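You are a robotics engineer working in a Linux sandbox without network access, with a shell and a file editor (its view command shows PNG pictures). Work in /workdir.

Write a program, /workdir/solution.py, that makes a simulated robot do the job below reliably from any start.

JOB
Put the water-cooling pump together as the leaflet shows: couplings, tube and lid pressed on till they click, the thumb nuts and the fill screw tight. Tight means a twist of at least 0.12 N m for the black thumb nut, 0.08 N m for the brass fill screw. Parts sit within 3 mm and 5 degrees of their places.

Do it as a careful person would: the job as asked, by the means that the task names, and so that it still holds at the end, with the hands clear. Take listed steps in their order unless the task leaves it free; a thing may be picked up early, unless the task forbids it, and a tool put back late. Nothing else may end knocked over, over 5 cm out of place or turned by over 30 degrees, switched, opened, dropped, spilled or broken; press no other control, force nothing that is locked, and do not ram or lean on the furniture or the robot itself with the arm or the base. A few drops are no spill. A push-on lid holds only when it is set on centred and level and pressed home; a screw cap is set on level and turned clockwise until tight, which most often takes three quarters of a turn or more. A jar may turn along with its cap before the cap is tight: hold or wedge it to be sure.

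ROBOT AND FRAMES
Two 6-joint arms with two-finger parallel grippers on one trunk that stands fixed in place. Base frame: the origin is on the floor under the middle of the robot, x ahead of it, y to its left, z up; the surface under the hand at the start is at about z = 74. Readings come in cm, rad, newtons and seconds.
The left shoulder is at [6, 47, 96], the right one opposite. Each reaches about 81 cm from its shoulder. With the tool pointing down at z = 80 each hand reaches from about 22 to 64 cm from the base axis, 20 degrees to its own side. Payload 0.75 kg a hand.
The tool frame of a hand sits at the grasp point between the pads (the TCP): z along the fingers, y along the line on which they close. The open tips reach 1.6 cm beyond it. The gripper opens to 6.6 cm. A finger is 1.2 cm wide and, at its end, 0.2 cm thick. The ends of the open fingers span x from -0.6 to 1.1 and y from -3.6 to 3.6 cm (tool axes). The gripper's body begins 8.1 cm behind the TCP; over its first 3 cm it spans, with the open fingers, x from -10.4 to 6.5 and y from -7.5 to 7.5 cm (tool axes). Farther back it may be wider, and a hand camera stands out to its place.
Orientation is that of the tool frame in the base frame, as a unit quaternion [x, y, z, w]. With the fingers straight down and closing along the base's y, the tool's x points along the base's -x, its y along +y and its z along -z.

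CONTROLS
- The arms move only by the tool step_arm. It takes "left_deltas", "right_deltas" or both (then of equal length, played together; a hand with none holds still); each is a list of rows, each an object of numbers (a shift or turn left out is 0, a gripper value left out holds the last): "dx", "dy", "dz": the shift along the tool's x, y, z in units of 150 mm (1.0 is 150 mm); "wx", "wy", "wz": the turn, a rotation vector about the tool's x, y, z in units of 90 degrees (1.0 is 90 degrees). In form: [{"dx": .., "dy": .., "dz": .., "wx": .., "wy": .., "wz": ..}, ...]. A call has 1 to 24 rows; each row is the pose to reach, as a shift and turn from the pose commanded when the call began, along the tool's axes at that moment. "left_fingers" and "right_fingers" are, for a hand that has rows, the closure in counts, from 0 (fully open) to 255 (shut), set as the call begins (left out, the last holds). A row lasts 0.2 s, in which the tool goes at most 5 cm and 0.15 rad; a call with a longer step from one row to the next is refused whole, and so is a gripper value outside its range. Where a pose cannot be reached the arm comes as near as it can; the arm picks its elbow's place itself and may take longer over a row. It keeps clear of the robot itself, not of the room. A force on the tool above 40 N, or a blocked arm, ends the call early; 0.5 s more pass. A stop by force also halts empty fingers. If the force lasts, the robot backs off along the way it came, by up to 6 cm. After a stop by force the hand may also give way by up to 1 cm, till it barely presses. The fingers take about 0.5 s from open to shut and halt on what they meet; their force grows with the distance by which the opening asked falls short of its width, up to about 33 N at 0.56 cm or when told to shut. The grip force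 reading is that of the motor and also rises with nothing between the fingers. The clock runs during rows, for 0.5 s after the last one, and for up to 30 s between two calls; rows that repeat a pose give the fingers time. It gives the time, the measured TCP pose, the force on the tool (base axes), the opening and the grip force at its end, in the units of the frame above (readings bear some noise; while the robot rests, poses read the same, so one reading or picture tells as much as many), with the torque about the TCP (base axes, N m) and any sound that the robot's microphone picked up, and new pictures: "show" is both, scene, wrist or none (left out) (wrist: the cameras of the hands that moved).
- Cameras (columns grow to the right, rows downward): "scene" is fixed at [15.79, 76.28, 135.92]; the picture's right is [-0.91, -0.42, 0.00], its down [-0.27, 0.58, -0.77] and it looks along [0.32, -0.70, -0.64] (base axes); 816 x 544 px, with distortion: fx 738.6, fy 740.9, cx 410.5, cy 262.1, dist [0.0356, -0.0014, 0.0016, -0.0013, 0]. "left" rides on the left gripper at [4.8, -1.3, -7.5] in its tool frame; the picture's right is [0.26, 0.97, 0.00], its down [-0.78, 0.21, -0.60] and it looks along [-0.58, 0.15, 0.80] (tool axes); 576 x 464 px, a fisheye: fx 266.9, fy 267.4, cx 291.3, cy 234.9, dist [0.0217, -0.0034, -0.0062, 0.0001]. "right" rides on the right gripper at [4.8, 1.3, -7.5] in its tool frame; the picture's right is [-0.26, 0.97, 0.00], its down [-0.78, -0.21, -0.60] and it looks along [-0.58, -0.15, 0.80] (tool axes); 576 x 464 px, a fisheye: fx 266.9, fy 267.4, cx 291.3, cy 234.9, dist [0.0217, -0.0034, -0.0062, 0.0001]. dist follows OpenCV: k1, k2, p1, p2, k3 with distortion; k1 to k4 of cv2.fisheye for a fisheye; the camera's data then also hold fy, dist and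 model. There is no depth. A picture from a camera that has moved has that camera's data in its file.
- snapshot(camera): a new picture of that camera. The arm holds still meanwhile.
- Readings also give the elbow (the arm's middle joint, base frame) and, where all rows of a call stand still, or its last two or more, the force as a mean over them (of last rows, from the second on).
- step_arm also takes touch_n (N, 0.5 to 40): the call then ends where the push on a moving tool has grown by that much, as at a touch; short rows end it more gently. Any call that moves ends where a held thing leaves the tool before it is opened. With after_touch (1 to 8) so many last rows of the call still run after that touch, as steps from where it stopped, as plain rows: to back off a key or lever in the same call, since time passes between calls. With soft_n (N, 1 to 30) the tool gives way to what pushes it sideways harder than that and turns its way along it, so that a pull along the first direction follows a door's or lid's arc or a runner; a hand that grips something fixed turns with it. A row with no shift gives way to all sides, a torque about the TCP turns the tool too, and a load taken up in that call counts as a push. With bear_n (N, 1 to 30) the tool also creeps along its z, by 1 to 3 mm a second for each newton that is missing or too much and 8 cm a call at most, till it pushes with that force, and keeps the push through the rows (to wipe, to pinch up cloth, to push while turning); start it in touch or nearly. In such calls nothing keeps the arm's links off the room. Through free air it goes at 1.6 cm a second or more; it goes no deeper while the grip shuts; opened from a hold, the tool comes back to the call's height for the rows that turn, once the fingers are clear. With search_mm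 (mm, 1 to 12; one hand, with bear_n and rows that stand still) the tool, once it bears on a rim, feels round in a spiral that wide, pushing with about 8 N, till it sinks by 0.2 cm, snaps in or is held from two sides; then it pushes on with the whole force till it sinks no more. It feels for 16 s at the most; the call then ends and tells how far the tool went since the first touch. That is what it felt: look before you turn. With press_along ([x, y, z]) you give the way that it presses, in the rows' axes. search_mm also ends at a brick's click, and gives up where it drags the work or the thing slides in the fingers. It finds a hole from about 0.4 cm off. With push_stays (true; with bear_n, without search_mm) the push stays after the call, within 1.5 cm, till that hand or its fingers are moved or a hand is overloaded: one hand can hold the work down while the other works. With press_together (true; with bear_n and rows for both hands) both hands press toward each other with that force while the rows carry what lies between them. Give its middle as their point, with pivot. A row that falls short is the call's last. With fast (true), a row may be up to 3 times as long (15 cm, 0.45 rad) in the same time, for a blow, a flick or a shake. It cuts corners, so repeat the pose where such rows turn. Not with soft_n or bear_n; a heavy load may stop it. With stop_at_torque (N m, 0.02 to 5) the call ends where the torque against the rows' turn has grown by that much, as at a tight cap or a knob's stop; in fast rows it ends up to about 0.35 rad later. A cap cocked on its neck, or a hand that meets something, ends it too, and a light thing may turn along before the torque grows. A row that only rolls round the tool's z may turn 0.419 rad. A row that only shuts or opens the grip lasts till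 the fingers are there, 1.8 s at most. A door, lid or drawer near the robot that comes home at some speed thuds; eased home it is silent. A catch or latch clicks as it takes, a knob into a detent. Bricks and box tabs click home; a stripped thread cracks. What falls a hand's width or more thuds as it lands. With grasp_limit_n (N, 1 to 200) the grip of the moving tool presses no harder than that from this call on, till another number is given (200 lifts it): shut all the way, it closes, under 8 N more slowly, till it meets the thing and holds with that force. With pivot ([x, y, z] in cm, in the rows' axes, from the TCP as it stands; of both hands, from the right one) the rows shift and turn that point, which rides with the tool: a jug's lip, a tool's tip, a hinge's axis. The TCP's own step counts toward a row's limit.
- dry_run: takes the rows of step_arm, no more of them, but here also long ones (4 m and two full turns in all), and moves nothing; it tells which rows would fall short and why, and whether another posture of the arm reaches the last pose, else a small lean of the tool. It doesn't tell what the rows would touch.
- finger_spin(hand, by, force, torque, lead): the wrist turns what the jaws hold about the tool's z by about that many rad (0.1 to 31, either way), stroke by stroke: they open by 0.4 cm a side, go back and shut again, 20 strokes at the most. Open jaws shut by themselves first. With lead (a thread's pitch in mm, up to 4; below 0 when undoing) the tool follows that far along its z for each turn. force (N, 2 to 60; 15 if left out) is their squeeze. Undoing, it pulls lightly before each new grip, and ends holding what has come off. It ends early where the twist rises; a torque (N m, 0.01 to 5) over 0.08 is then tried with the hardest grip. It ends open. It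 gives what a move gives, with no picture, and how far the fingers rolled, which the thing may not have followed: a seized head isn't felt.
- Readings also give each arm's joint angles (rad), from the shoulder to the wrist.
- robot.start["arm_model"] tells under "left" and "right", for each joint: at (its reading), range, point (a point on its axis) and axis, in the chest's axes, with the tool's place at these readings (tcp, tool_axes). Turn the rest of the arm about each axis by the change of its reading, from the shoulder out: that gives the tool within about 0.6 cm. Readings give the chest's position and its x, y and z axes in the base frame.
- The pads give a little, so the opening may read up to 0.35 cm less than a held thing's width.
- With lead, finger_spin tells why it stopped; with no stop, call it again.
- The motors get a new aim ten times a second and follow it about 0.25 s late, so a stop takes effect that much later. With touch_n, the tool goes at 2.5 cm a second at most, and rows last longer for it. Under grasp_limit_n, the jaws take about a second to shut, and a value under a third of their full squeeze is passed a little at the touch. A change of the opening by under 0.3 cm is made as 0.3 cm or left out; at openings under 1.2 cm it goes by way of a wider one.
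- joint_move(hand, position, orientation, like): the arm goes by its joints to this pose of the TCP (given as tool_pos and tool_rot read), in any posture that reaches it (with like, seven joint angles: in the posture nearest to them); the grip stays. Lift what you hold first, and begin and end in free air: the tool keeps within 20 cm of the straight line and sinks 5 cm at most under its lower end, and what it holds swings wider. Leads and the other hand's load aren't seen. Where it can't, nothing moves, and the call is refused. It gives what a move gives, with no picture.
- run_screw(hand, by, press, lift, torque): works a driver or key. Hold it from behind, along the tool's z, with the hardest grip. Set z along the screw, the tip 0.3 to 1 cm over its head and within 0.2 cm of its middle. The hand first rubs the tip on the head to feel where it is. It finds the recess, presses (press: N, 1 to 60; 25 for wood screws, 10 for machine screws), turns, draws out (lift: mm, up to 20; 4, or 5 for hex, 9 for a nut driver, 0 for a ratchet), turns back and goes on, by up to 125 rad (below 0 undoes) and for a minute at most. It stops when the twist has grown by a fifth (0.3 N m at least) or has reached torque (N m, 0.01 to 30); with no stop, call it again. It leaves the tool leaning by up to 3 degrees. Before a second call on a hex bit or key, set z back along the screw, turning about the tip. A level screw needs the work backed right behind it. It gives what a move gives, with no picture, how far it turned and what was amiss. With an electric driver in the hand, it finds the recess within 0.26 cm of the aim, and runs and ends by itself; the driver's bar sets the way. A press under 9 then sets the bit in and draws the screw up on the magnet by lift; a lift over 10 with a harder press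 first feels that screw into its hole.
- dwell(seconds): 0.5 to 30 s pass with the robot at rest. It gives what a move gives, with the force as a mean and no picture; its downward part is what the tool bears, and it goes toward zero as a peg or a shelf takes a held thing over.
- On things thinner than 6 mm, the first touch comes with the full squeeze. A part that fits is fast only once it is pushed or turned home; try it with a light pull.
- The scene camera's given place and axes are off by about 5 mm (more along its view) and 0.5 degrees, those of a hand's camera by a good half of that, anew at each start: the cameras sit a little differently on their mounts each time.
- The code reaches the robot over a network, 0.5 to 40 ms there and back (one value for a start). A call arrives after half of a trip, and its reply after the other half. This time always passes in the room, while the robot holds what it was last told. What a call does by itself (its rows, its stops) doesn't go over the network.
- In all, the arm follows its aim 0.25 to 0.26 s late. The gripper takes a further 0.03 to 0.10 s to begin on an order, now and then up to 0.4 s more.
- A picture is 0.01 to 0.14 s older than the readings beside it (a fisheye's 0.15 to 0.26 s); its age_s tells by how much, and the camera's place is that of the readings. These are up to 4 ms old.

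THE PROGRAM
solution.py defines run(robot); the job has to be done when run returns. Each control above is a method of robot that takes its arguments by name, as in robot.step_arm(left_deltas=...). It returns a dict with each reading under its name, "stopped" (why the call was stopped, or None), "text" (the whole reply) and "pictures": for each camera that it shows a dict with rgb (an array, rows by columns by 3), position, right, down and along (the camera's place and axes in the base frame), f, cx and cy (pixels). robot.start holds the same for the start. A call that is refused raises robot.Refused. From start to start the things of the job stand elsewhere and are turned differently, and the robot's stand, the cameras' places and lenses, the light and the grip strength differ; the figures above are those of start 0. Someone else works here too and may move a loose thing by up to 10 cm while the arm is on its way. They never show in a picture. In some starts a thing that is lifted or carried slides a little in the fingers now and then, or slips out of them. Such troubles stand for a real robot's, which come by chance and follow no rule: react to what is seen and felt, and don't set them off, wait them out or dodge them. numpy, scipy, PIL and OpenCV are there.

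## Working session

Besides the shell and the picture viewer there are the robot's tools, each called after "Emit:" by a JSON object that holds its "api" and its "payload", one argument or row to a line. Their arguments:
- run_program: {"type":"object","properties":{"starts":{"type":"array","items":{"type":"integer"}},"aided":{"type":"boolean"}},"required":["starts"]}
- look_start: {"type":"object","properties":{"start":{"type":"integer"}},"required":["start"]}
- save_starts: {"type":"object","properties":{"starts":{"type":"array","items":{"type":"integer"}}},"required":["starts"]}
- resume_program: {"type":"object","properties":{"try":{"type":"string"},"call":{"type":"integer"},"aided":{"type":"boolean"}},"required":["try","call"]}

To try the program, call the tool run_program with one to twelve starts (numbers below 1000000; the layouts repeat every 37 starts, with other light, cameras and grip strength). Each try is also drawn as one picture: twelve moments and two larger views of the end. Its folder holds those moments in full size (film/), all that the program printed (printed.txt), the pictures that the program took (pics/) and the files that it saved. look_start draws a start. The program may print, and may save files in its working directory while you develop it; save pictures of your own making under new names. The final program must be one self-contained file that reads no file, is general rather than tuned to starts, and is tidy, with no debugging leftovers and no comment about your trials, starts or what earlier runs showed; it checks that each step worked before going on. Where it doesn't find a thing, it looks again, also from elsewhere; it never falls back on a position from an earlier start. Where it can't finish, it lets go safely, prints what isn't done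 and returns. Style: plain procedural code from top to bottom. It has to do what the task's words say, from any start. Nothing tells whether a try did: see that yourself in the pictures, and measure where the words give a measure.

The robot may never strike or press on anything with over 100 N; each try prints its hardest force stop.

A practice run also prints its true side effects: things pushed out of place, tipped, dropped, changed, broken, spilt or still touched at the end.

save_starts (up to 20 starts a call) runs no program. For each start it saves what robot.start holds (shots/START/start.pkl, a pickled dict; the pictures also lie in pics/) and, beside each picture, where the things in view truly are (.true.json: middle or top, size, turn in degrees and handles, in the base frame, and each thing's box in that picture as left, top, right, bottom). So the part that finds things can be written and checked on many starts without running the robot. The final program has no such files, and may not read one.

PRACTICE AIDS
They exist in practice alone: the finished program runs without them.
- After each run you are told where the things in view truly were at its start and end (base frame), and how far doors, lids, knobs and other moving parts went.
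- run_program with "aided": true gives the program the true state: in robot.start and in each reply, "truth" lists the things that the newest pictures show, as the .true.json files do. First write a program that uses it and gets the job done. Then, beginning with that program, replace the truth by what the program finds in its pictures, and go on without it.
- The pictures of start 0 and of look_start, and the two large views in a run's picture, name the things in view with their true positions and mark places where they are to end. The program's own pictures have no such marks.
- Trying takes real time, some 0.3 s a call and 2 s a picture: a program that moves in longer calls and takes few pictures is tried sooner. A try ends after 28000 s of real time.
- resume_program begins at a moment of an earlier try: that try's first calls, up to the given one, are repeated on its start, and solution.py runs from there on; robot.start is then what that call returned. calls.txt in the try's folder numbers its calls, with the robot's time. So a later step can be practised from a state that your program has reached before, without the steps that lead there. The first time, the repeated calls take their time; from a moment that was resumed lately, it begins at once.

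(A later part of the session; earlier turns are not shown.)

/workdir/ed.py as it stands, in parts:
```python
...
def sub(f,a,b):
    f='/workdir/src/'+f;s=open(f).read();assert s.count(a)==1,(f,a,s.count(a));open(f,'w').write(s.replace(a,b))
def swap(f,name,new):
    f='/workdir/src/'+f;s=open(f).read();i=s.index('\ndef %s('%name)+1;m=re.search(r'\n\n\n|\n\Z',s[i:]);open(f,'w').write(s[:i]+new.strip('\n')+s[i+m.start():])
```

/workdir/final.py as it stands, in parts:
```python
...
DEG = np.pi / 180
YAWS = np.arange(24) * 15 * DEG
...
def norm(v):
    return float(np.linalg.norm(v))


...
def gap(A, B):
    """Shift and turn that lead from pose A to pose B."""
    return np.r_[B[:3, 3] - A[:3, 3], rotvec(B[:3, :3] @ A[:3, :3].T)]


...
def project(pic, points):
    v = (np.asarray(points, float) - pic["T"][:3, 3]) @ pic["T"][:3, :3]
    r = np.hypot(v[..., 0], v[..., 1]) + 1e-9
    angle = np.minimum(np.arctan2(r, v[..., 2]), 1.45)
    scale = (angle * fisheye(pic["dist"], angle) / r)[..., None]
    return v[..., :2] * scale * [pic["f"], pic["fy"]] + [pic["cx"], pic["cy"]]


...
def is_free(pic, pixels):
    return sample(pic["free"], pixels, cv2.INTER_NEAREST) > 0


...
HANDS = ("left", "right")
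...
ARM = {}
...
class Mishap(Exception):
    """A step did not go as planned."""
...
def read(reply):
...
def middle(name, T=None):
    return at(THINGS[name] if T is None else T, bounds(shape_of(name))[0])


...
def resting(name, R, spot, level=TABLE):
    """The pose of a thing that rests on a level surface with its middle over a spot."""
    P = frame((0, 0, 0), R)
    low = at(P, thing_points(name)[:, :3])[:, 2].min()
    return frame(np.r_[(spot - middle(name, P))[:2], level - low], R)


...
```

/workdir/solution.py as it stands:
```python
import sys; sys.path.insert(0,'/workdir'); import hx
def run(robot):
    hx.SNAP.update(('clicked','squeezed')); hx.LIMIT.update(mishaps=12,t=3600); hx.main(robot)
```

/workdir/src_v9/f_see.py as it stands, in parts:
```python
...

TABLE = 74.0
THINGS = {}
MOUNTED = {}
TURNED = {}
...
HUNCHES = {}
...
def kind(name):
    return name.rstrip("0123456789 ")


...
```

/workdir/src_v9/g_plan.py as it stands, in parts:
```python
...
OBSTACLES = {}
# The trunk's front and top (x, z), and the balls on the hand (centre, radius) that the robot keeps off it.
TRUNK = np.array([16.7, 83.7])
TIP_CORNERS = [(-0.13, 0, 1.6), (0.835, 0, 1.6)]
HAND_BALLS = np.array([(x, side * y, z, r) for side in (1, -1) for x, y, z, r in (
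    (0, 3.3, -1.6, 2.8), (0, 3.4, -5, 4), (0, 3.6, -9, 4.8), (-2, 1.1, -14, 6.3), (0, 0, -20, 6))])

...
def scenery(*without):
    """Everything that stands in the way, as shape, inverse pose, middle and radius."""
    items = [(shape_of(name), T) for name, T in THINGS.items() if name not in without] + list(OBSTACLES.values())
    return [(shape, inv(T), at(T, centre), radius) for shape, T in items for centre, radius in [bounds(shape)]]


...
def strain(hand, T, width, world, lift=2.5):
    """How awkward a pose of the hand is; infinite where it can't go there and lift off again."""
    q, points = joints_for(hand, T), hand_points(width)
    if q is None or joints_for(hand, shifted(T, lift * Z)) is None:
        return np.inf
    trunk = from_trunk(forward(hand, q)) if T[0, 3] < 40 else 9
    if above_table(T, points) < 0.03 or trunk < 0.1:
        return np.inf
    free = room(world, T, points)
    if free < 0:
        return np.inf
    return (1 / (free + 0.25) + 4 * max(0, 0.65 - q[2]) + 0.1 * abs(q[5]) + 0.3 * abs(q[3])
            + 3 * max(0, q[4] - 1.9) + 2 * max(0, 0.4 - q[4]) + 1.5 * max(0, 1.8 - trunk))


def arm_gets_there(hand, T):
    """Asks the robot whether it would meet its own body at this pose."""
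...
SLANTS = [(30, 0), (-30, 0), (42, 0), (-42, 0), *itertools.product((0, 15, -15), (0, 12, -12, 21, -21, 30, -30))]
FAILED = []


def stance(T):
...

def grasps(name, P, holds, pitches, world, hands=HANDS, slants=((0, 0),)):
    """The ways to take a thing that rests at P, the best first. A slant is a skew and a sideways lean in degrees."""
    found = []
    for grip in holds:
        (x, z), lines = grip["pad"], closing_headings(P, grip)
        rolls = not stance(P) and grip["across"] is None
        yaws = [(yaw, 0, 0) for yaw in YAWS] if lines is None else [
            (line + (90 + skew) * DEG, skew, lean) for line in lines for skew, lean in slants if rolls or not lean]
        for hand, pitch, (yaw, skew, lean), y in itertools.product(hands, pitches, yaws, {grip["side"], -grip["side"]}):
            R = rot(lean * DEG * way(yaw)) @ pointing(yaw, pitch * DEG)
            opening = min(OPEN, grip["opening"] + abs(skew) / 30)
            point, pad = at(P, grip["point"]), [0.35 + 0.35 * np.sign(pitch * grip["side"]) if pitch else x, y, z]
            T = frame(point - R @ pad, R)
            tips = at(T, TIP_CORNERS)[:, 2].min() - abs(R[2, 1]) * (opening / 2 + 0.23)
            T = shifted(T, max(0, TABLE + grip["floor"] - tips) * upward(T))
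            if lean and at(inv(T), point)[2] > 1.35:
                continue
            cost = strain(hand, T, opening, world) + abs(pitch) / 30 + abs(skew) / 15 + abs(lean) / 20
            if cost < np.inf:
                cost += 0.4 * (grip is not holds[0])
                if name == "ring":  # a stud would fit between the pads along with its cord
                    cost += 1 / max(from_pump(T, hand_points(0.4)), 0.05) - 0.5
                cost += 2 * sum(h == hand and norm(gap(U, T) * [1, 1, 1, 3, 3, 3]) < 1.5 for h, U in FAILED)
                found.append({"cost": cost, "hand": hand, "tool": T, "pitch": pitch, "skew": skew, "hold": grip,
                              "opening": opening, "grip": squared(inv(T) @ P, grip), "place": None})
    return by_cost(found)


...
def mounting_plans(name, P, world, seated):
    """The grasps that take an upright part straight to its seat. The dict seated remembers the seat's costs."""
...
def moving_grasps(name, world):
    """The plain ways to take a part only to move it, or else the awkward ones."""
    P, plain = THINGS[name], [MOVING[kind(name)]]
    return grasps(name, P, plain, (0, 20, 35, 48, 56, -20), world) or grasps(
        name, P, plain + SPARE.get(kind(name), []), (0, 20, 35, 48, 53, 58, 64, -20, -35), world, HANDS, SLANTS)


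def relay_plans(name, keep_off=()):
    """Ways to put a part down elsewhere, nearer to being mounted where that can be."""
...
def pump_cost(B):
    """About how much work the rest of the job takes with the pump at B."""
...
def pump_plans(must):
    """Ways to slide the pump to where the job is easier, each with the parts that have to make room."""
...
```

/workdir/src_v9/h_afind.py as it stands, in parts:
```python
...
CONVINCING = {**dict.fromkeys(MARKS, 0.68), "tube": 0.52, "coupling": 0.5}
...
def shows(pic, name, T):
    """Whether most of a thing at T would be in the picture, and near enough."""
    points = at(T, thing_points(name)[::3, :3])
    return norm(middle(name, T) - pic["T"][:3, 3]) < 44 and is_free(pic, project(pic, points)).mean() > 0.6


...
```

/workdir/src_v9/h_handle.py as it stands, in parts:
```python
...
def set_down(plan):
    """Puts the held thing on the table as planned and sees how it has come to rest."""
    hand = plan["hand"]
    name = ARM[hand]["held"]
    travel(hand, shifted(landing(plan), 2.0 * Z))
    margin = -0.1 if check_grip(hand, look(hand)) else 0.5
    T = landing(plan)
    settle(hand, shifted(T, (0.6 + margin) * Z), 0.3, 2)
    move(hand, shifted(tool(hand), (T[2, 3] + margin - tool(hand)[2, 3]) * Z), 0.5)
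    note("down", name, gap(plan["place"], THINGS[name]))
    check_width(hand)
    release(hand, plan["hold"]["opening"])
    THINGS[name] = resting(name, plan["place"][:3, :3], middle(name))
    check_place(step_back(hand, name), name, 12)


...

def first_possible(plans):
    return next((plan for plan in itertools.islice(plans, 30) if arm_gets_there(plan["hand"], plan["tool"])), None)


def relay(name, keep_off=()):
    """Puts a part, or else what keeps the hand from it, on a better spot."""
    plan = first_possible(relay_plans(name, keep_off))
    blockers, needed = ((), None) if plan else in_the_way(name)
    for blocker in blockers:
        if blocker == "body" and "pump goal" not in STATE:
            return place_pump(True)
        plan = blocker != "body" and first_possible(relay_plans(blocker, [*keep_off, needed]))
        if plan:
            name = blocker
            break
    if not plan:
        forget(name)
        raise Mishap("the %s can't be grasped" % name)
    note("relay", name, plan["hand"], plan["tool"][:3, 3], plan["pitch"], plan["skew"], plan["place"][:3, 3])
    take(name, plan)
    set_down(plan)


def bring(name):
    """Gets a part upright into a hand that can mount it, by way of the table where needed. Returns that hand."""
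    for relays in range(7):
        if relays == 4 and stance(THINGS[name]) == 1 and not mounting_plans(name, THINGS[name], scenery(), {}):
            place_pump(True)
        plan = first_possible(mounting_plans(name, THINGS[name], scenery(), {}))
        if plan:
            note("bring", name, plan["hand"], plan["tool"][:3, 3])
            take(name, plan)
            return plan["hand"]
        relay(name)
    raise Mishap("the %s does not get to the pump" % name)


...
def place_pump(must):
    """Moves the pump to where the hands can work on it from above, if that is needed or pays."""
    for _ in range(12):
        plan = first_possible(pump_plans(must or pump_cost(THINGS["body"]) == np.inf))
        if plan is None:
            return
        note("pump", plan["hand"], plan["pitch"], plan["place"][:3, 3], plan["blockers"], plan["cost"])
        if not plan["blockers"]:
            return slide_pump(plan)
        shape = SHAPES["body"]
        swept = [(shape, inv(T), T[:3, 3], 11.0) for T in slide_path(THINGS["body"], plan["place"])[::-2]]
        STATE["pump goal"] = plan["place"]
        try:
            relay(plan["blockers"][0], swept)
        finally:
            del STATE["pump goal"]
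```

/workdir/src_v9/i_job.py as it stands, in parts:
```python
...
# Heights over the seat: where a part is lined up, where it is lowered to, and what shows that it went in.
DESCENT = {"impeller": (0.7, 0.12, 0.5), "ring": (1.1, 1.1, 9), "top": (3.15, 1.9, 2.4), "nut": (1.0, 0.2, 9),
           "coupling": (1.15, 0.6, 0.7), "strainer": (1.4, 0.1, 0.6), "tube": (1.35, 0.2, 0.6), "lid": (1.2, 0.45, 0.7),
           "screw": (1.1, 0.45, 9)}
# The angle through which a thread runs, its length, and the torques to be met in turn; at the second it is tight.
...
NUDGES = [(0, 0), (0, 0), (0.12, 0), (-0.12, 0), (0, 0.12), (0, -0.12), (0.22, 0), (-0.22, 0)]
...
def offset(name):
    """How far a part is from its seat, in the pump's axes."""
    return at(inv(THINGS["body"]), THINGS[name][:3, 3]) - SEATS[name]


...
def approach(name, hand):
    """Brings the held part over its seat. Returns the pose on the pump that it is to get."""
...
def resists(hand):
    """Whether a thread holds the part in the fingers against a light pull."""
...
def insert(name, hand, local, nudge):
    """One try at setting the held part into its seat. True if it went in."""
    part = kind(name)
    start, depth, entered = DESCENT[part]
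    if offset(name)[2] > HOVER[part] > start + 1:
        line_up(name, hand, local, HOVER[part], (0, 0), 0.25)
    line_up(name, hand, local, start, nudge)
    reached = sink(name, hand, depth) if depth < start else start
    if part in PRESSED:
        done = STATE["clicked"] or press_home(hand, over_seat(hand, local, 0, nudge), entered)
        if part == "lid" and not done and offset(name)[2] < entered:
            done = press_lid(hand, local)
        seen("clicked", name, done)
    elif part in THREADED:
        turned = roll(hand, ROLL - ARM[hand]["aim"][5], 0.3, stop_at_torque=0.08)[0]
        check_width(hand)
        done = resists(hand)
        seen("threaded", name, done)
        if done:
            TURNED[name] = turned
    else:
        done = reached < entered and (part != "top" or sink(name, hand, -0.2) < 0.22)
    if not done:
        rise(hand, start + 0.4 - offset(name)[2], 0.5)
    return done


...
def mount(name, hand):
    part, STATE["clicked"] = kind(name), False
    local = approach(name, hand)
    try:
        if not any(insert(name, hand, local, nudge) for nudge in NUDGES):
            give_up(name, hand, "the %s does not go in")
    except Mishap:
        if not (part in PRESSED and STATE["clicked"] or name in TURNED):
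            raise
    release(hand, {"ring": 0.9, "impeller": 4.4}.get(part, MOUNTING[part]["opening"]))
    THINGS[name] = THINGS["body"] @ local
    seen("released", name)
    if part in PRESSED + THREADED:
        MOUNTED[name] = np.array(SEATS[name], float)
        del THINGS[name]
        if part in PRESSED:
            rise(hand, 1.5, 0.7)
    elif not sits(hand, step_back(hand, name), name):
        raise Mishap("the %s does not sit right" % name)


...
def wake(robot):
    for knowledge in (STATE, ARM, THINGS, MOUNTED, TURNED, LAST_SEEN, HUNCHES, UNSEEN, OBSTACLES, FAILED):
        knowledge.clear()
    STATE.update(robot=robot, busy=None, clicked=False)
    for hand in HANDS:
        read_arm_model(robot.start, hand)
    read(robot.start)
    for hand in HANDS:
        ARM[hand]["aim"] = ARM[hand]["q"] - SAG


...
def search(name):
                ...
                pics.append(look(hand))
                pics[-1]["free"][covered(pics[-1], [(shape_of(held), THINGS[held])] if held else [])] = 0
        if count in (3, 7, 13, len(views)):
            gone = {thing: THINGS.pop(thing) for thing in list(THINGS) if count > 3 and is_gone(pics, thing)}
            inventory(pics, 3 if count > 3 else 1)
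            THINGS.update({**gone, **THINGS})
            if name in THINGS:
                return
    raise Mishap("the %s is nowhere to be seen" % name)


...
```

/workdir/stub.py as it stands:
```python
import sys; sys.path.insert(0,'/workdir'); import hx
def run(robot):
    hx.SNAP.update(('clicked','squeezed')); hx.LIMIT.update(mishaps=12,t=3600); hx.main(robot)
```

```bash
cd /workdir && cat > e_tmp.py <<'EOF'
from ed import *
# trunk
sub('g_plan.py','''# The trunk's front and top (x, z), and the balls on the hand (centre, radius) that the robot keeps off it.
TRUNK = np.array([16.7, 83.7])
TIP_CORNERS = [(-0.13, 0, 1.6), (0.835, 0, 1.6)]
HAND_BALLS''','''TIP_CORNERS = [(-0.13, 0, 1.6), (0.835, 0, 1.6)]
# The balls on the hand (centre, radius) that the robot keeps off its trunk.
HAND_BALLS''')
sub('f_see.py','''TABLE = 74.0
''','''TABLE = 74.0
TRUNK = np.array([16.7, 83.7])  # its front (x) and its top (z)
''')
swap('f_see.py','in_view','''
def in_sight(pic, points):
    """Which points a picture shows, past the fingers and the trunk."""
    eye = pic["T"][:3, 3]
    share = np.clip((eye[2] - TRUNK[1]) / np.maximum(eye[2] - points[:, 2], 0.1), 0, 1)
    return is_free(pic, project(pic, points)) & (eye[0] + share * (points[:, 0] - eye[0]) > TRUNK[0] + 1.5)


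def in_view(hand, T, points):
    """Which points the hand's camera would see with the open hand at T."""
    return in_sight({**ARM[hand]["camera"], "T": T @ ARM[hand]["mount"]}, points)
''')
sub('h_afind.py','is_free(pic, project(pic, points)).mean() > 0.6','in_sight(pic, points).mean() > 0.6')
sub('g_plan.py','or trunk < 0.1:','or trunk < 0.25:')
sub('g_plan.py','FAILED = []\n','FAILED = []\nBARRED = []\n')
sub('g_plan.py','''    found = []
    for grip in holds:
''','''    found, headings = [], np.arange(0, 360, 15 if len(slants) == 1 else 5) * DEG
    for grip in holds:
''')
sub('g_plan.py','[(yaw, 0, 0) for yaw in YAWS] if lines is None','[(yaw, 0, 0) for yaw in headings] if lines is None')
sub('g_plan.py','''            if cost < np.inf:
                cost += 0.4 * (grip is not holds[0])''','''            if cost < np.inf and not count_near(BARRED, hand, T, 0.4):
                cost += 0.4 * (grip is not holds[0]) + 2 * count_near(FAILED, hand, T, 1.5)''')
sub('g_plan.py','''                cost += 2 * sum(h == hand and norm(gap(U, T) * [1, 1, 1, 3, 3, 3]) < 1.5 for h, U in FAILED)
''','')
sub('g_plan.py','''def grasps(name, P,''','''def count_near(poses, hand, T, reach):
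    return sum(h == hand and norm(gap(U, T) * [1, 1, 1, 3, 3, 3]) < reach for h, U in poses)


def grasps(name, P,''')
sub('g_plan.py','(0, 20, 35, 48, 53, 58, 64, -20, -35), world, HANDS, SLANTS)','(0, 20, 35, 42, 48, 53, 58, 64, -20, -28, -35, -42), world,\n        HANDS, SLANTS)')
swap('h_handle.py','first_possible','''
def first_possible(planner, *args):
    """The planner's best plan with a grasp that the robot does not refuse."""
    for _ in range(12):
        plan = next(iter(planner(*args)), None)
        if plan is None or arm_gets_there(plan["hand"], plan["tool"]):
            return plan
        BARRED.append((plan["hand"], plan["tool"]))
''')
sub('h_handle.py','first_possible(relay_plans(name, keep_off))','first_possible(relay_plans, name, keep_off)')
sub('h_handle.py','first_possible(relay_plans(blocker, [*keep_off, needed]))','first_possible(relay_plans, blocker, [*keep_off, needed])')
sub('h_handle.py','first_possible(mounting_plans(name, THINGS[name], scenery(), {}))','first_possible(mounting_plans, name, THINGS[name], scenery(), {})')
sub('h_handle.py','first_possible(pump_plans(must or pump_cost(THINGS["body"]) == np.inf))','first_possible(pump_plans, must or pump_cost(THINGS["body"]) == np.inf)')
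sub('i_job.py','OBSTACLES, FAILED):','OBSTACLES, FAILED, BARRED):')
# repeated hunch
sub('i_job.py','''                return
    raise Mishap("the %s is nowhere to be seen" % name)''','''                return
    score, P = HUNCHES.get(name, (0, likely))
    if score < CONVINCING[kind(name)] - 0.13 or norm(gap(likely, P)[:3]) > 1:
        raise Mishap("the %s is nowhere to be seen" % name)
    THINGS[name] = P''')
# thread test
sub('i_job.py','"nut": (1.0, 0.2, 9)','"nut": (1.0, 0.2, 0.7)')
sub('i_job.py','"screw": (1.1, 0.45, 9)','"screw": (1.1, 0.45, 1.2)')
sub('i_job.py','done = resists(hand)\n','done = resists(hand) and offset(name)[2] < entered\n')
sub('i_job.py','''    local = approach(name, hand)
    try:
        if not any(insert(name, hand, local, nudge) for nudge in NUDGES):''','''    local = approach(name, hand)
    nudges = NUDGES[:1] if part == "coupling" else NUDGES  # a failed push tips a coupling in the fingers
    try:
        if not any(insert(name, hand, local, nudge) for nudge in nudges):''')
EOF
python e_tmp.py && python build.py && grep -n "first_possible" *.py | grep -v final.py | head; cat pl.py
```

```text
2451 lines; longest 121 ; over 125: []
e_tmp.py:45:swap('h_handle.py','first_possible','''
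e_tmp.py:46:def first_possible(planner, *args):
e_tmp.py:54:sub('h_handle.py','first_possible(relay_plans(name, keep_off))','first_possible(relay_plans, name, keep_off)')
e_tmp.py:55:sub('h_handle.py','first_possible(relay_plans(blocker, [*keep_off, needed]))','first_possible(relay_plans, blocker, [*keep_off, needed])')
e_tmp.py:56:sub('h_handle.py','first_possible(mounting_plans(name, THINGS[name], scenery(), {}))','first_possible(mounting_plans, name, THINGS[name], scenery(), {})')
e_tmp.py:57:sub('h_handle.py','first_possible(pump_plans(must or pump_cost(THINGS["body"]) == np.inf))','first_possible(pump_plans, must or pump_cost(THINGS["body"]) == np.inf)')
"""Planner-only simulation: pl.py 'range(37)' K   (K = random displacements tried per part)"""
import hx,st,sys,copy
from hx import *
P_=hx._print
def from_truth(L):
    out={}
    for t in L:
        k=KIND.get(t['name'])
        if not k: continue
        n=k
        if k in('nut','coupling'): n=f"{k} {1+sum(kind(x)==k for x in out)}"
        if t['tilt']<45: T=frame(t['centre'][:2]+[75.33 if k=='ring' else 74],spin(t['yaw']*DEG))
        else:
            R=align(Z,way((t['yaw']+(-90 if k=='tube' else 0))*DEG));T=resting(n,R,np.array(t['centre']))
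        out[n]=T
    return out
def rough_mat(L=()):
    c=THINGS['fitting holder'][:3,3] if 'fitting holder' in THINGS else np.array([40,-18])
    p=np.array([T[:3,3] for T in THINGS.values()]);x,y=CELLS[...,0],CELLS[...,1]
    STATE['mat']=np.min([x-(p[:,0].min()-3),y-(c[1]-17),c[1]+58-y,80-x],0).astype(np.float32)
    OBSTACLES.clear();lf=[t for t in L if t['name']=='leaflet']
    a=(lf[0]['yaw']+90)*DEG if lf else 0;foot=np.r_[lf[0]['centre'][:2],74]-9.65*way(a) if lf else np.array([max(p[:,0].max()+3,c[0]+26),c[1]+18,74])
    OBSTACLES['leaflet']=(LEAFLET,frame(foot,spin(a)@nod(30*DEG)))
def setup(s):
    d=pickle.load(open(f'shots/{s}/start.pkl','rb'));THINGS.clear();MOUNTED.clear();FAILED.clear();STATE.pop('placed',0)
    for h in HANDS: read_arm_model(d,h)
    L=st.things(s);THINGS.update(from_truth(L));rough_mat(L)
O=[]
def fake():
    hx.arm_gets_there=lambda h,T:True
    hx.note=lambda *a:None
    def take(n,plan): ARM[plan['hand']]['held']=n;STATE['plan']=plan
    def set_down(plan):
        h,P=plan['hand'],plan['place']
        n=ARM[h]['held'];O.append((n[:3] if n!=STATE['cur'] else '')+'.'+h[0]+('^' if stance(P)>stance(THINGS[n]) else '')+('~' if plan['skew'] else '')+('*' if plan['hold'] is not MOVING[kind(n)] else ''));THINGS[n]=P;ARM[h]['held']=None
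    def slide_pump(plan): O.append(f" {THINGS['body'][:2,3].round()}->{plan['place'][:2,3]}{plan['hand'][0]}{plan['pitch']} {gap(THINGS['body'],plan['place'])[5]/DEG:.0f}deg");THINGS['body']=plan['place']
    def shove(plan): O.append('>'+plan['name'][:3]);THINGS[plan['name']]=plan['place']
    hx.take,hx.set_down,hx.slide_pump,hx.shove=take,set_down,slide_pump,shove
def displace(n,rs):
    for _ in range(50):
        P=twisted(THINGS[n],np.r_[rs.uniform(4,10)*way(rs.uniform(0,6.28)),0,0,rs.normal(0,.1)],middle(n))
        if room(scenery(n),P,thing_points(n))>0.3 and middle(n,P)[0]>19: return P
    return THINGS[n]
def fetch(n):
    h=hx.bring(n);O.append(h[0].upper());ARM[h]['held']=None
def sim(s,K=0):
    setup(s);t0=time.time();O.clear();STATE['cur']='';O.append(f"L{s} ");rs=np.random.RandomState(s);bad=[]
    try: hx.place_pump(False)
    except Mishap as e: O.append(str(e))
    O.append(f" c{pump_cost(THINGS['body']):.1f} [{time.time()-t0:.0f}s]")
    for n in SEATS if pump_cost(THINGS['body'])<np.inf else ():
        STATE['cur']=n
        if n not in THINGS: O.append(' ?');continue
        for k in range(K if n!='ring' and n not in('nut 2','nut 3','nut 4') else 0):
            keep,m=dict(THINGS),len(O);THINGS[n]=displace(n,rs);case=(s,n,dict(THINGS),dict(MOUNTED))
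            try: fetch(n)
            except Mishap as e: bad.append(f"{n}{middle(n,case[2][n])[:2].round()}");pickle.dump(case,open(f'ck/bad_{s}_{n}_{k}.pkl','wb'))
            THINGS.clear();THINGS.update(keep);del O[m:]
        O.append(' '+n[0]);case=(s,n,dict(THINGS),dict(MOUNTED))
        try: fetch(n)
        except Mishap as e: O.append('FAIL');pickle.dump(case,open(f'ck/bad_{s}_{n}_x.pkl','wb'))
        THINGS.pop(n);MOUNTED[n]=np.array(SEATS[n],float)
    P_(''.join(O),bad,f'{time.time()-t0:.0f}s',flush=True)
def load(f):
    s,n,T,M=pickle.load(open(f,'rb'));setup(s);THINGS.clear();THINGS.update(T);MOUNTED.update(M);STATE['cur']=n;O.clear();return n
if __name__=='__main__':
    fake()
    for s in eval(sys.argv[1]): sim(s,int(sys.argv[2]))
```

```bash
cd /workdir && python pl.py '[21,20,7]' 0 && cp stub.py solution.py
```

```text
L21  c3.0 [1s] iL rL t.l*L nL nL n.rL n.rL c.r^L c.r^L sL t.l.l^L l.rL s.rL [] 3s
L20  c3.9 [1s] iL rL tL n.lL nL n.rL nL c.l^L c.r.l^L s.rL t.r.l^L l.rL sL [] 3s
L7  c4.9 [1s] iL rL tL n.rL n.rL n.rL nL c.r^L c.l.l^L sL t.r^L l.rL s.rL [] 3s
```

Emit:
{"api": "resume_program", "payload": {
  "try": "054_start169",
  "call": 648,
  "aided": true
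}}

```text
start 169: the program ran to its end; ended at 2197 s after 654 calls; force stops 0; side effects: none; picture: runs/055_start169/film.png
truly, at the start (base frame, cm): pump body middle [43.5, 32.8, 77.4], turned 43.0 degrees; orange impeller middle [29.8, 19.5, 75.1], turned -84.0 degrees; red seal ring middle [22.1, 24.3, 75.5], turned -77.0 degrees; white pump top middle [24.2, 4.3, 75.6], turned -89.0 degrees; blue strainer middle [36.7, 14.3, 76.8], turned 76.0 degrees; black thumb nut middle [37.3, 0.9, 74.7], turned -127.0 degrees; black thumb nut middle [24.1, 32.4, 74.7], turned 86.0 degrees; black thumb nut middle [18.9, -9.4, 74.7], turned -95.0 degrees; black thumb nut middle [20.9, -17.1, 74.7], turned -139.0 degrees; chrome hose coupling middle [50.2, -22.6, 74.9], turned -77.0 degrees; chrome hose coupling middle [36.9, -12.9, 74.9], turned 160.0 degrees; clear reservoir tube middle [48.9, 5.9, 76.3], turned 137.0 degrees; black reservoir lid middle [41.0, -6.7, 75.0], turned 15.0 degrees; brass fill screw middle [30.0, -29.6, 75.0], turned -171.0 degrees; fitting holder middle [31.6, -13.0, 74.7], turned -90.0 degrees; seal holder middle [22.1, 24.3, 74.9], turned -77.0 degrees
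truly, at the end (base frame, cm): pump body middle [40.9, 34.6, 77.4], turned 47.0 degrees; white pump top middle [40.9, 34.7, 79.6], turned 47.0 degrees; blue strainer middle [39.7, 33.3, 83.0], turned 149.0 degrees; black thumb nut middle [43.7, 40.4, 80.9], turned 70.0 degrees; black thumb nut middle [38.2, 28.9, 80.9], turned -132.0 degrees; black thumb nut middle [35.4, 31.5, 80.9], turned 51.0 degrees; chrome hose coupling middle [41.9, 38.0, 81.2], turned -46.0 degrees; clear reservoir tube middle [39.7, 33.4, 84.7], turned 134.0 degrees; black reservoir lid middle [39.7, 33.4, 89.5], turned 69.0 degrees; brass fill screw middle [39.7, 33.4, 90.8], turned 90.0 degrees; key switch middle [29.7, -41.9, 75.5], turned -90.0 degrees; key switch middle [29.7, -45.5, 75.5], turned -90.0 degrees; key switch middle [29.7, -49.1, 75.5], turned -90.0 degrees; key switch middle [33.5, -41.9, 75.5], turned -90.0 degrees; key switch middle [33.5, -45.5, 75.5], turned -90.0 degrees; key switch middle [33.5, -49.1, 75.5], turned -90.0 degrees
13 mounted; 0 mishaps
```

```bash
cd /workdir && cp -r src src_v10 && head -20 runs/055_start169/log.txt | cut -c1-180 && echo ---- && awk '/===== ring/{p=1} /===== top/{p=0} p' runs/054_start169/log.txt | cut -c1-200 | head -90
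```

```text
 648 resumed /workdir/runs/054_start169/ck/648_1151.2_4.224.pkl
 648 ===== nut 4 t 1151.2 cpu 1.38
 649 relay nut 4 right [19.98 -9.27 75.75] -28 0 [27.  8. 74.]
 655 check nut 4 0.88 39 [ 0.07  0.01  0.07 -0.    0.   -0.38]
 660 took nut 4 1.52 1.55
 662 grip nut 4 0.83 [ 0.05  0.02 -0.03 -0.18  0.01  0.34] 1.52
 665 grip nut 4 0.92 [ 0.04  0.02 -0.05 -0.18  0.01  0.34] 1.52
 667 down nut 4 [0.07 0.05 0.24 0.   0.   0.01]
 674 check nut 4 0.82 39 [-0.09 -0.11  0.02 -0.    0.    0.13]
 675 bring nut 4 left [27.19  7.88 76.02]
 683 check nut 4 0.89 64 [-0.11 -0.34  0.03  0.   -0.   -0.08]
 690 took nut 4 1.48 1.55
 692 grip nut 4 0.88 [-0.08  0.01 -0.18 -0.   -0.01  0.08] 1.48
 697 grip nut 4 0.92 [-0.08  0.02 -0.16 -0.    0.01  0.08] 1.48
 697 pump 0.87 534 [ 0.08 -0.07  0.01 -0.    0.   -0.  ]
 701 grip nut 4 0.81 [-0.09  0.02 -0.16 -0.    0.    0.08] 1.48
 701 pump 0.86 701 [ 0.07 -0.05  0.05 -0.   -0.    0.  ]
 701 lined nut 4 [0.01 0.13 0.85] TRUE [0.05 0.13 0.86] tilt 1 yaw 19 ERR [0.01 0.04 0.01] left
 705 grip nut 4 0.89 [-0.08  0.02 -0.16  0.    0.01  0.08] 1.48
 705 pump 0.84 695 [-0.08  0.04 -0.03  0.    0.   -0.  ]
----
  91 ===== ring t 207.9 cpu 45.12
  92 bring ring left [22.83 22.04 77.01]
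  96 check ring 0.99 267 [ 0.09 -0.06  0.01 -0.   -0.    0.  ]
 100 took ring 0.32 0.35
 102 grip ring 0.97 [ 0.02  0.02 -0.08 -0.01  0.01 -0.  ] 0.32
 105   > ['stopped in row 4 (left hand): the held thing left the tool; the commanded pose is now the measured one']
 105 PRINT ring: stopped in row 4 (left hand): the held thing left the tool; the commanded pose is now the measured one
 107 ===== ring t 234.6 cpu 45.61
 116 seen ring 0.7 [27.45 25.64 74.19] [0. 0. 1.]
 116 seen ring 0.7 [27.45 25.65 74.19] [ 0. -0.  1.]
 116 seen ring 0.69 [27.44 25.64 74.19] [-0.  0.  1.]
 117 bring ring left [29.25 27.02 75.68]
 120 check ring 0.57 255 [ 0.09 -0.04  0.42 -0.04  0.06  0.  ]
 126 took ring 0.4 0.45
 128 grip ring 0.96 [ 0.    0.01 -0.4   0.2   0.1  -0.03] 0.4
 132 grip ring 0.9 [ 0.02  0.   -0.37  0.18  0.11 -0.02] 0.4
 134 down ring [-0.05 -0.03 -0.02  0.    0.01  0.  ]
 142 check ring 0.76 213 [-0.19 -0.56 -1.25 -0.   -0.04 -0.25]
 142 PRINT ring: the hand can't take the ring to its seat
 144 ===== ring t 305.6 cpu 50.55
 145 relay ring left [44.69 18.23 76.  ] 0 0 [57.12 43.99 75.59]
 149 check ring 0.8 250 [-0.02 -0.06 -0.3   0.04 -0.05  0.7 ]
 149 PRINT ring: the ring lies a little elsewhere
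 151 ===== ring t 320.8 cpu 52.26
 152 relay ring left [48.81 18.16 75.87] 35 0 [57. 44. 74.]
 155 check ring 0.28 270 [-0.16  0.73 -0.01 -0.   -0.    0.05]
 155 PRINT ring: the ring is not where it was
 157 ===== ring t 330.1 cpu 52.95
 165 seen ring 0.95 [46.72 17.21 74.19] [0. 0. 1.]
 165 seen ring 0.95 [46.72 17.21 74.19] [ 0. -0.  1.]
 165 seen ring 0.95 [46.72 17.21 74.19] [-0. -0.  1.]
 166 bring ring left [48.11 19.01 75.68]
 169 check ring 1.0 260 [ 0.01 -0.05  0.03 -0.   -0.    0.04]
 173 took ring 0.32 0.45
 175 grip ring 0.99 [ 0.01  0.    0.04  0.01 -0.01 -0.06] 0.32
 180 grip ring 0.89 [ 0.01  0.    0.04  0.01 -0.   -0.06] 0.32
 180 pump 0.88 364 [ 0.   -0.03 -0.02 -0.    0.    0.  ]
 184 grip ring 0.87 [ 0.01  0.01  0.03  0.   -0.   -0.06] 0.32
 184 pump 0.79 355 [ 0.1  -0.    0.05  0.    0.    0.  ]
 184 lined ring [-0.08  0.06  1.15] TRUE [-0.11  0.    1.15] tilt 1 yaw 40 ERR [-0.02  0.06  0.01] left
 188 grip ring 0.84 [ 0.01  0.01  0.04  0.01 -0.01 -0.06] 0.32
 188 pump 0.78 367 [-0.06 -0.01 -0.   -0.   -0.    0.  ]
 188 lined ring [ 0.19 -0.26  1.15] TRUE [ 0.11 -0.34  1.15] tilt 0 yaw 40 ERR [-0.05  0.09  0.  ] left
 192 grip ring 0.88 [ 0.01  0.01  0.05  0.01 -0.02 -0.06] 0.32
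 192 pump 0.8 360 [-0.04  0.01 -0.03  0.   -0.    0.  ]
 192 lined ring [-0.07  0.03  1.15] TRUE [-0.11  0.    1.05] tilt 1 yaw 40 ERR [-0.03  0.04 -0.1 ] left
 195 grip ring 0.86 [ 0.02  0.01  0.03  0.01  0.   -0.06] 0.32
 195 pump 0.8 349 [-0.01  0.01  0.05 -0.    0.    0.  ]
 195 lined ring [-0.01 -0.05  1.16] TRUE [-0.04 -0.06  1.15] tilt 1 yaw 40 ERR [-0.02  0.02 -0.01] left
 197 released ring [ 0.  0. -0.] 
 201 pump 0.85 602 [ 0.04  0.01 -0.08  0.   -0.   -0.  ]
 201 hangs ring [-0.05 -0.    0.  ] 0.92 [-0.02 -0.01  1.  ] TRUE [-0.04 -0.06 -0.05] tilt 0 yaw 40 ERR [ 0.02  0.06 -0.05] left
 201 pump 0.84 611 [ 0.  0. -0.  0.  0.  0.]
 201 left ring [-0.05 -0.    0.01] 0.84 0.93 [-0.02 -0.01  1.  ] TRUE [-0.04 -0.06 -0.05] tilt 0 yaw 40 ERR [ 0.02  0.06 -0.05] left
```

View /workdir/runs/055_start169/film.png

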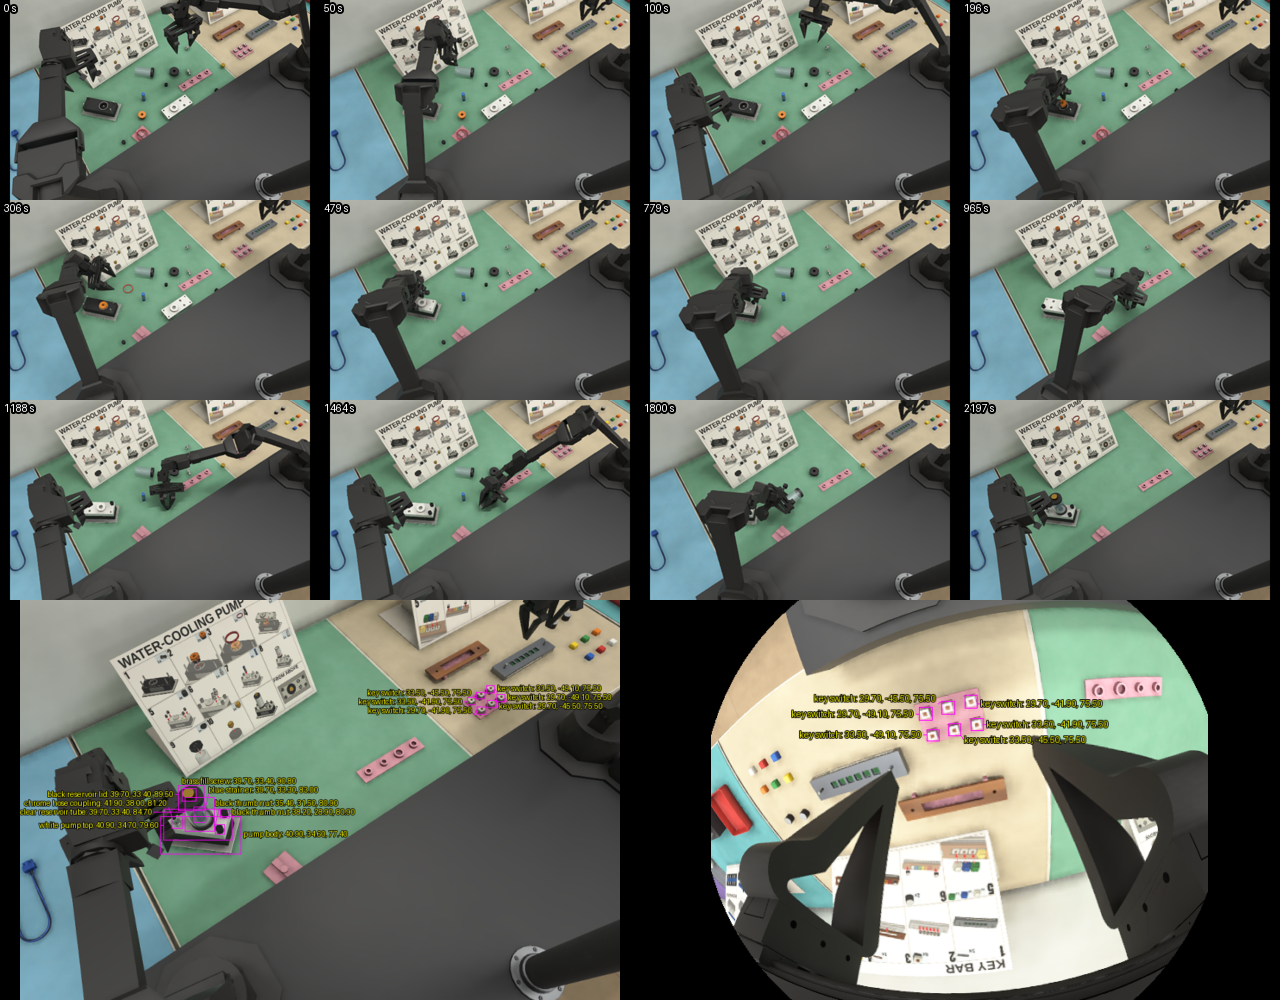

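```bash
cd /workdir && cat > e_tmp.py <<'EOF'
from ed import *
sub('h_handle.py','''    THINGS[name] = resting(name, plan["place"][:3, :3], middle(name))
''','''    THINGS[name] = resting(name, np.eye(3) if name == "ring" else plan["place"][:3, :3], middle(name))
''')
EOF
python e_tmp.py && python build.py && cp final.py solution.py && python -c "import ast;ast.parse(open('solution.py').read())" && sed -n 1,110p solution.py && grep -n "open(\|pickle\|import " solution.py
```

```text
2451 lines; longest 121 ; over 125: []
"""Puts the water-cooling pump together as the leaflet shows.

Both hand cameras survey the table. Models of the parts, fitted to the edges in the pictures, give the parts' poses and
the errors of the arms. Each part is then stood up where need be, taken, centred over its seat by the camera and set in,
pressed till it clicks or turned till it is tight. What slips or is moved is searched for, and its step is begun anew.

Lengths are in cm and angles in rad; a pose is a 4 x 4 matrix in the base frame.
"""
import contextlib
import functools
import itertools
import re
import time

import cv2
import numpy as np
from scipy.spatial.transform import Rotation

cv2.setNumThreads(1)

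X, Y, Z = np.eye(3)
DEG = np.pi / 180
YAWS = np.arange(24) * 15 * DEG


# ---------------------------------------------------------------- geometry

def norm(v):
    return float(np.linalg.norm(v))


def unit(v):
    return v / (np.linalg.norm(v, axis=-1, keepdims=True) + 1e-12)


def rot(w):
    return cv2.Rodrigues(np.asarray(w, float))[0]


def rotvec(R):
    return Rotation.from_matrix(R).as_rotvec()


def frame(p=(0, 0, 0), R=None):
    T = np.eye(4)
    T[:3, 3] = p
    if R is not None:
        T[:3, :3] = R
    return T


def inv(T):
    return frame(-T[:3, :3].T @ T[:3, 3], T[:3, :3].T)


def at(T, points):
    return np.asarray(points, float) @ T[:3, :3].T + T[:3, 3]


def shifted(T, d):
    return frame(T[:3, 3] + d, T[:3, :3])


def twisted(T, twist, centre):
    """T turned by twist[3:] about centre, then shifted by twist[:3]."""
    R = rot(twist[3:])
    return frame(centre + twist[:3] + R @ (T[:3, 3] - centre), R @ T[:3, :3])


def gap(A, B):
    """Shift and turn that lead from pose A to pose B."""
    return np.r_[B[:3, 3] - A[:3, 3], rotvec(B[:3, :3] @ A[:3, :3].T)]


def align(a, b):
    """The smallest rotation that turns direction a into b."""
    axis = np.cross(a, b)
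    if norm(axis) < 1e-9 and a @ b < 0:
        return rot(unit(np.cross(a, X if abs(a[0]) < 0.9 else Y)) * np.pi)
    return rot(unit(axis) * np.arctan2(norm(axis), a @ b))


def heading(v):
    return float(np.arctan2(v[1], v[0]))


def way(angle):
    return np.array([np.cos(angle), np.sin(angle), 0.0])


def angle_between(a, b):
    return float(np.arctan2(norm(np.cross(a, b)), a @ b))


# ---------------------------------------------------------------- the parts (cm, z up, foot at z = 0)

MAT, BESIDE_MAT = np.array([[100.0, 140, 117], [169, 157, 134]])
# Colour facing up, colour facing sideways, and how much of the brightness is mere reflection.
LOOKS = {
    "black": (52, 53, 55, 22, 29, 25, 0),
    "hole": (32, 33, 33, 28, 31, 30, 0),
    "pit": (88, 89, 87, 88, 89, 87, 0),
    "white": (203, 204, 201, 125, 137, 128, 0),
    "steel": (175, 175, 175, 100, 140, 117, 0.5),
    "bright": (175, 175, 175, 45, 45, 45, 0),
    "chrome": (160, 161, 160, 105, 130, 115, 1),
    "brass": (175, 140, 58, 80, 86, 31, 0.6),
    "orange": (202, 129, 64, 100, 60, 19, 0),
    "brown": (79, 43, 14, 79, 43, 14, 0),
    "red": (158, 58, 54, 106, 38, 37, 0),
9:import contextlib
10:import functools
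11:import itertools
12:import re
13:import time
15:import cv2
16:import numpy as np
17:from scipy.spatial.transform import Rotation
```

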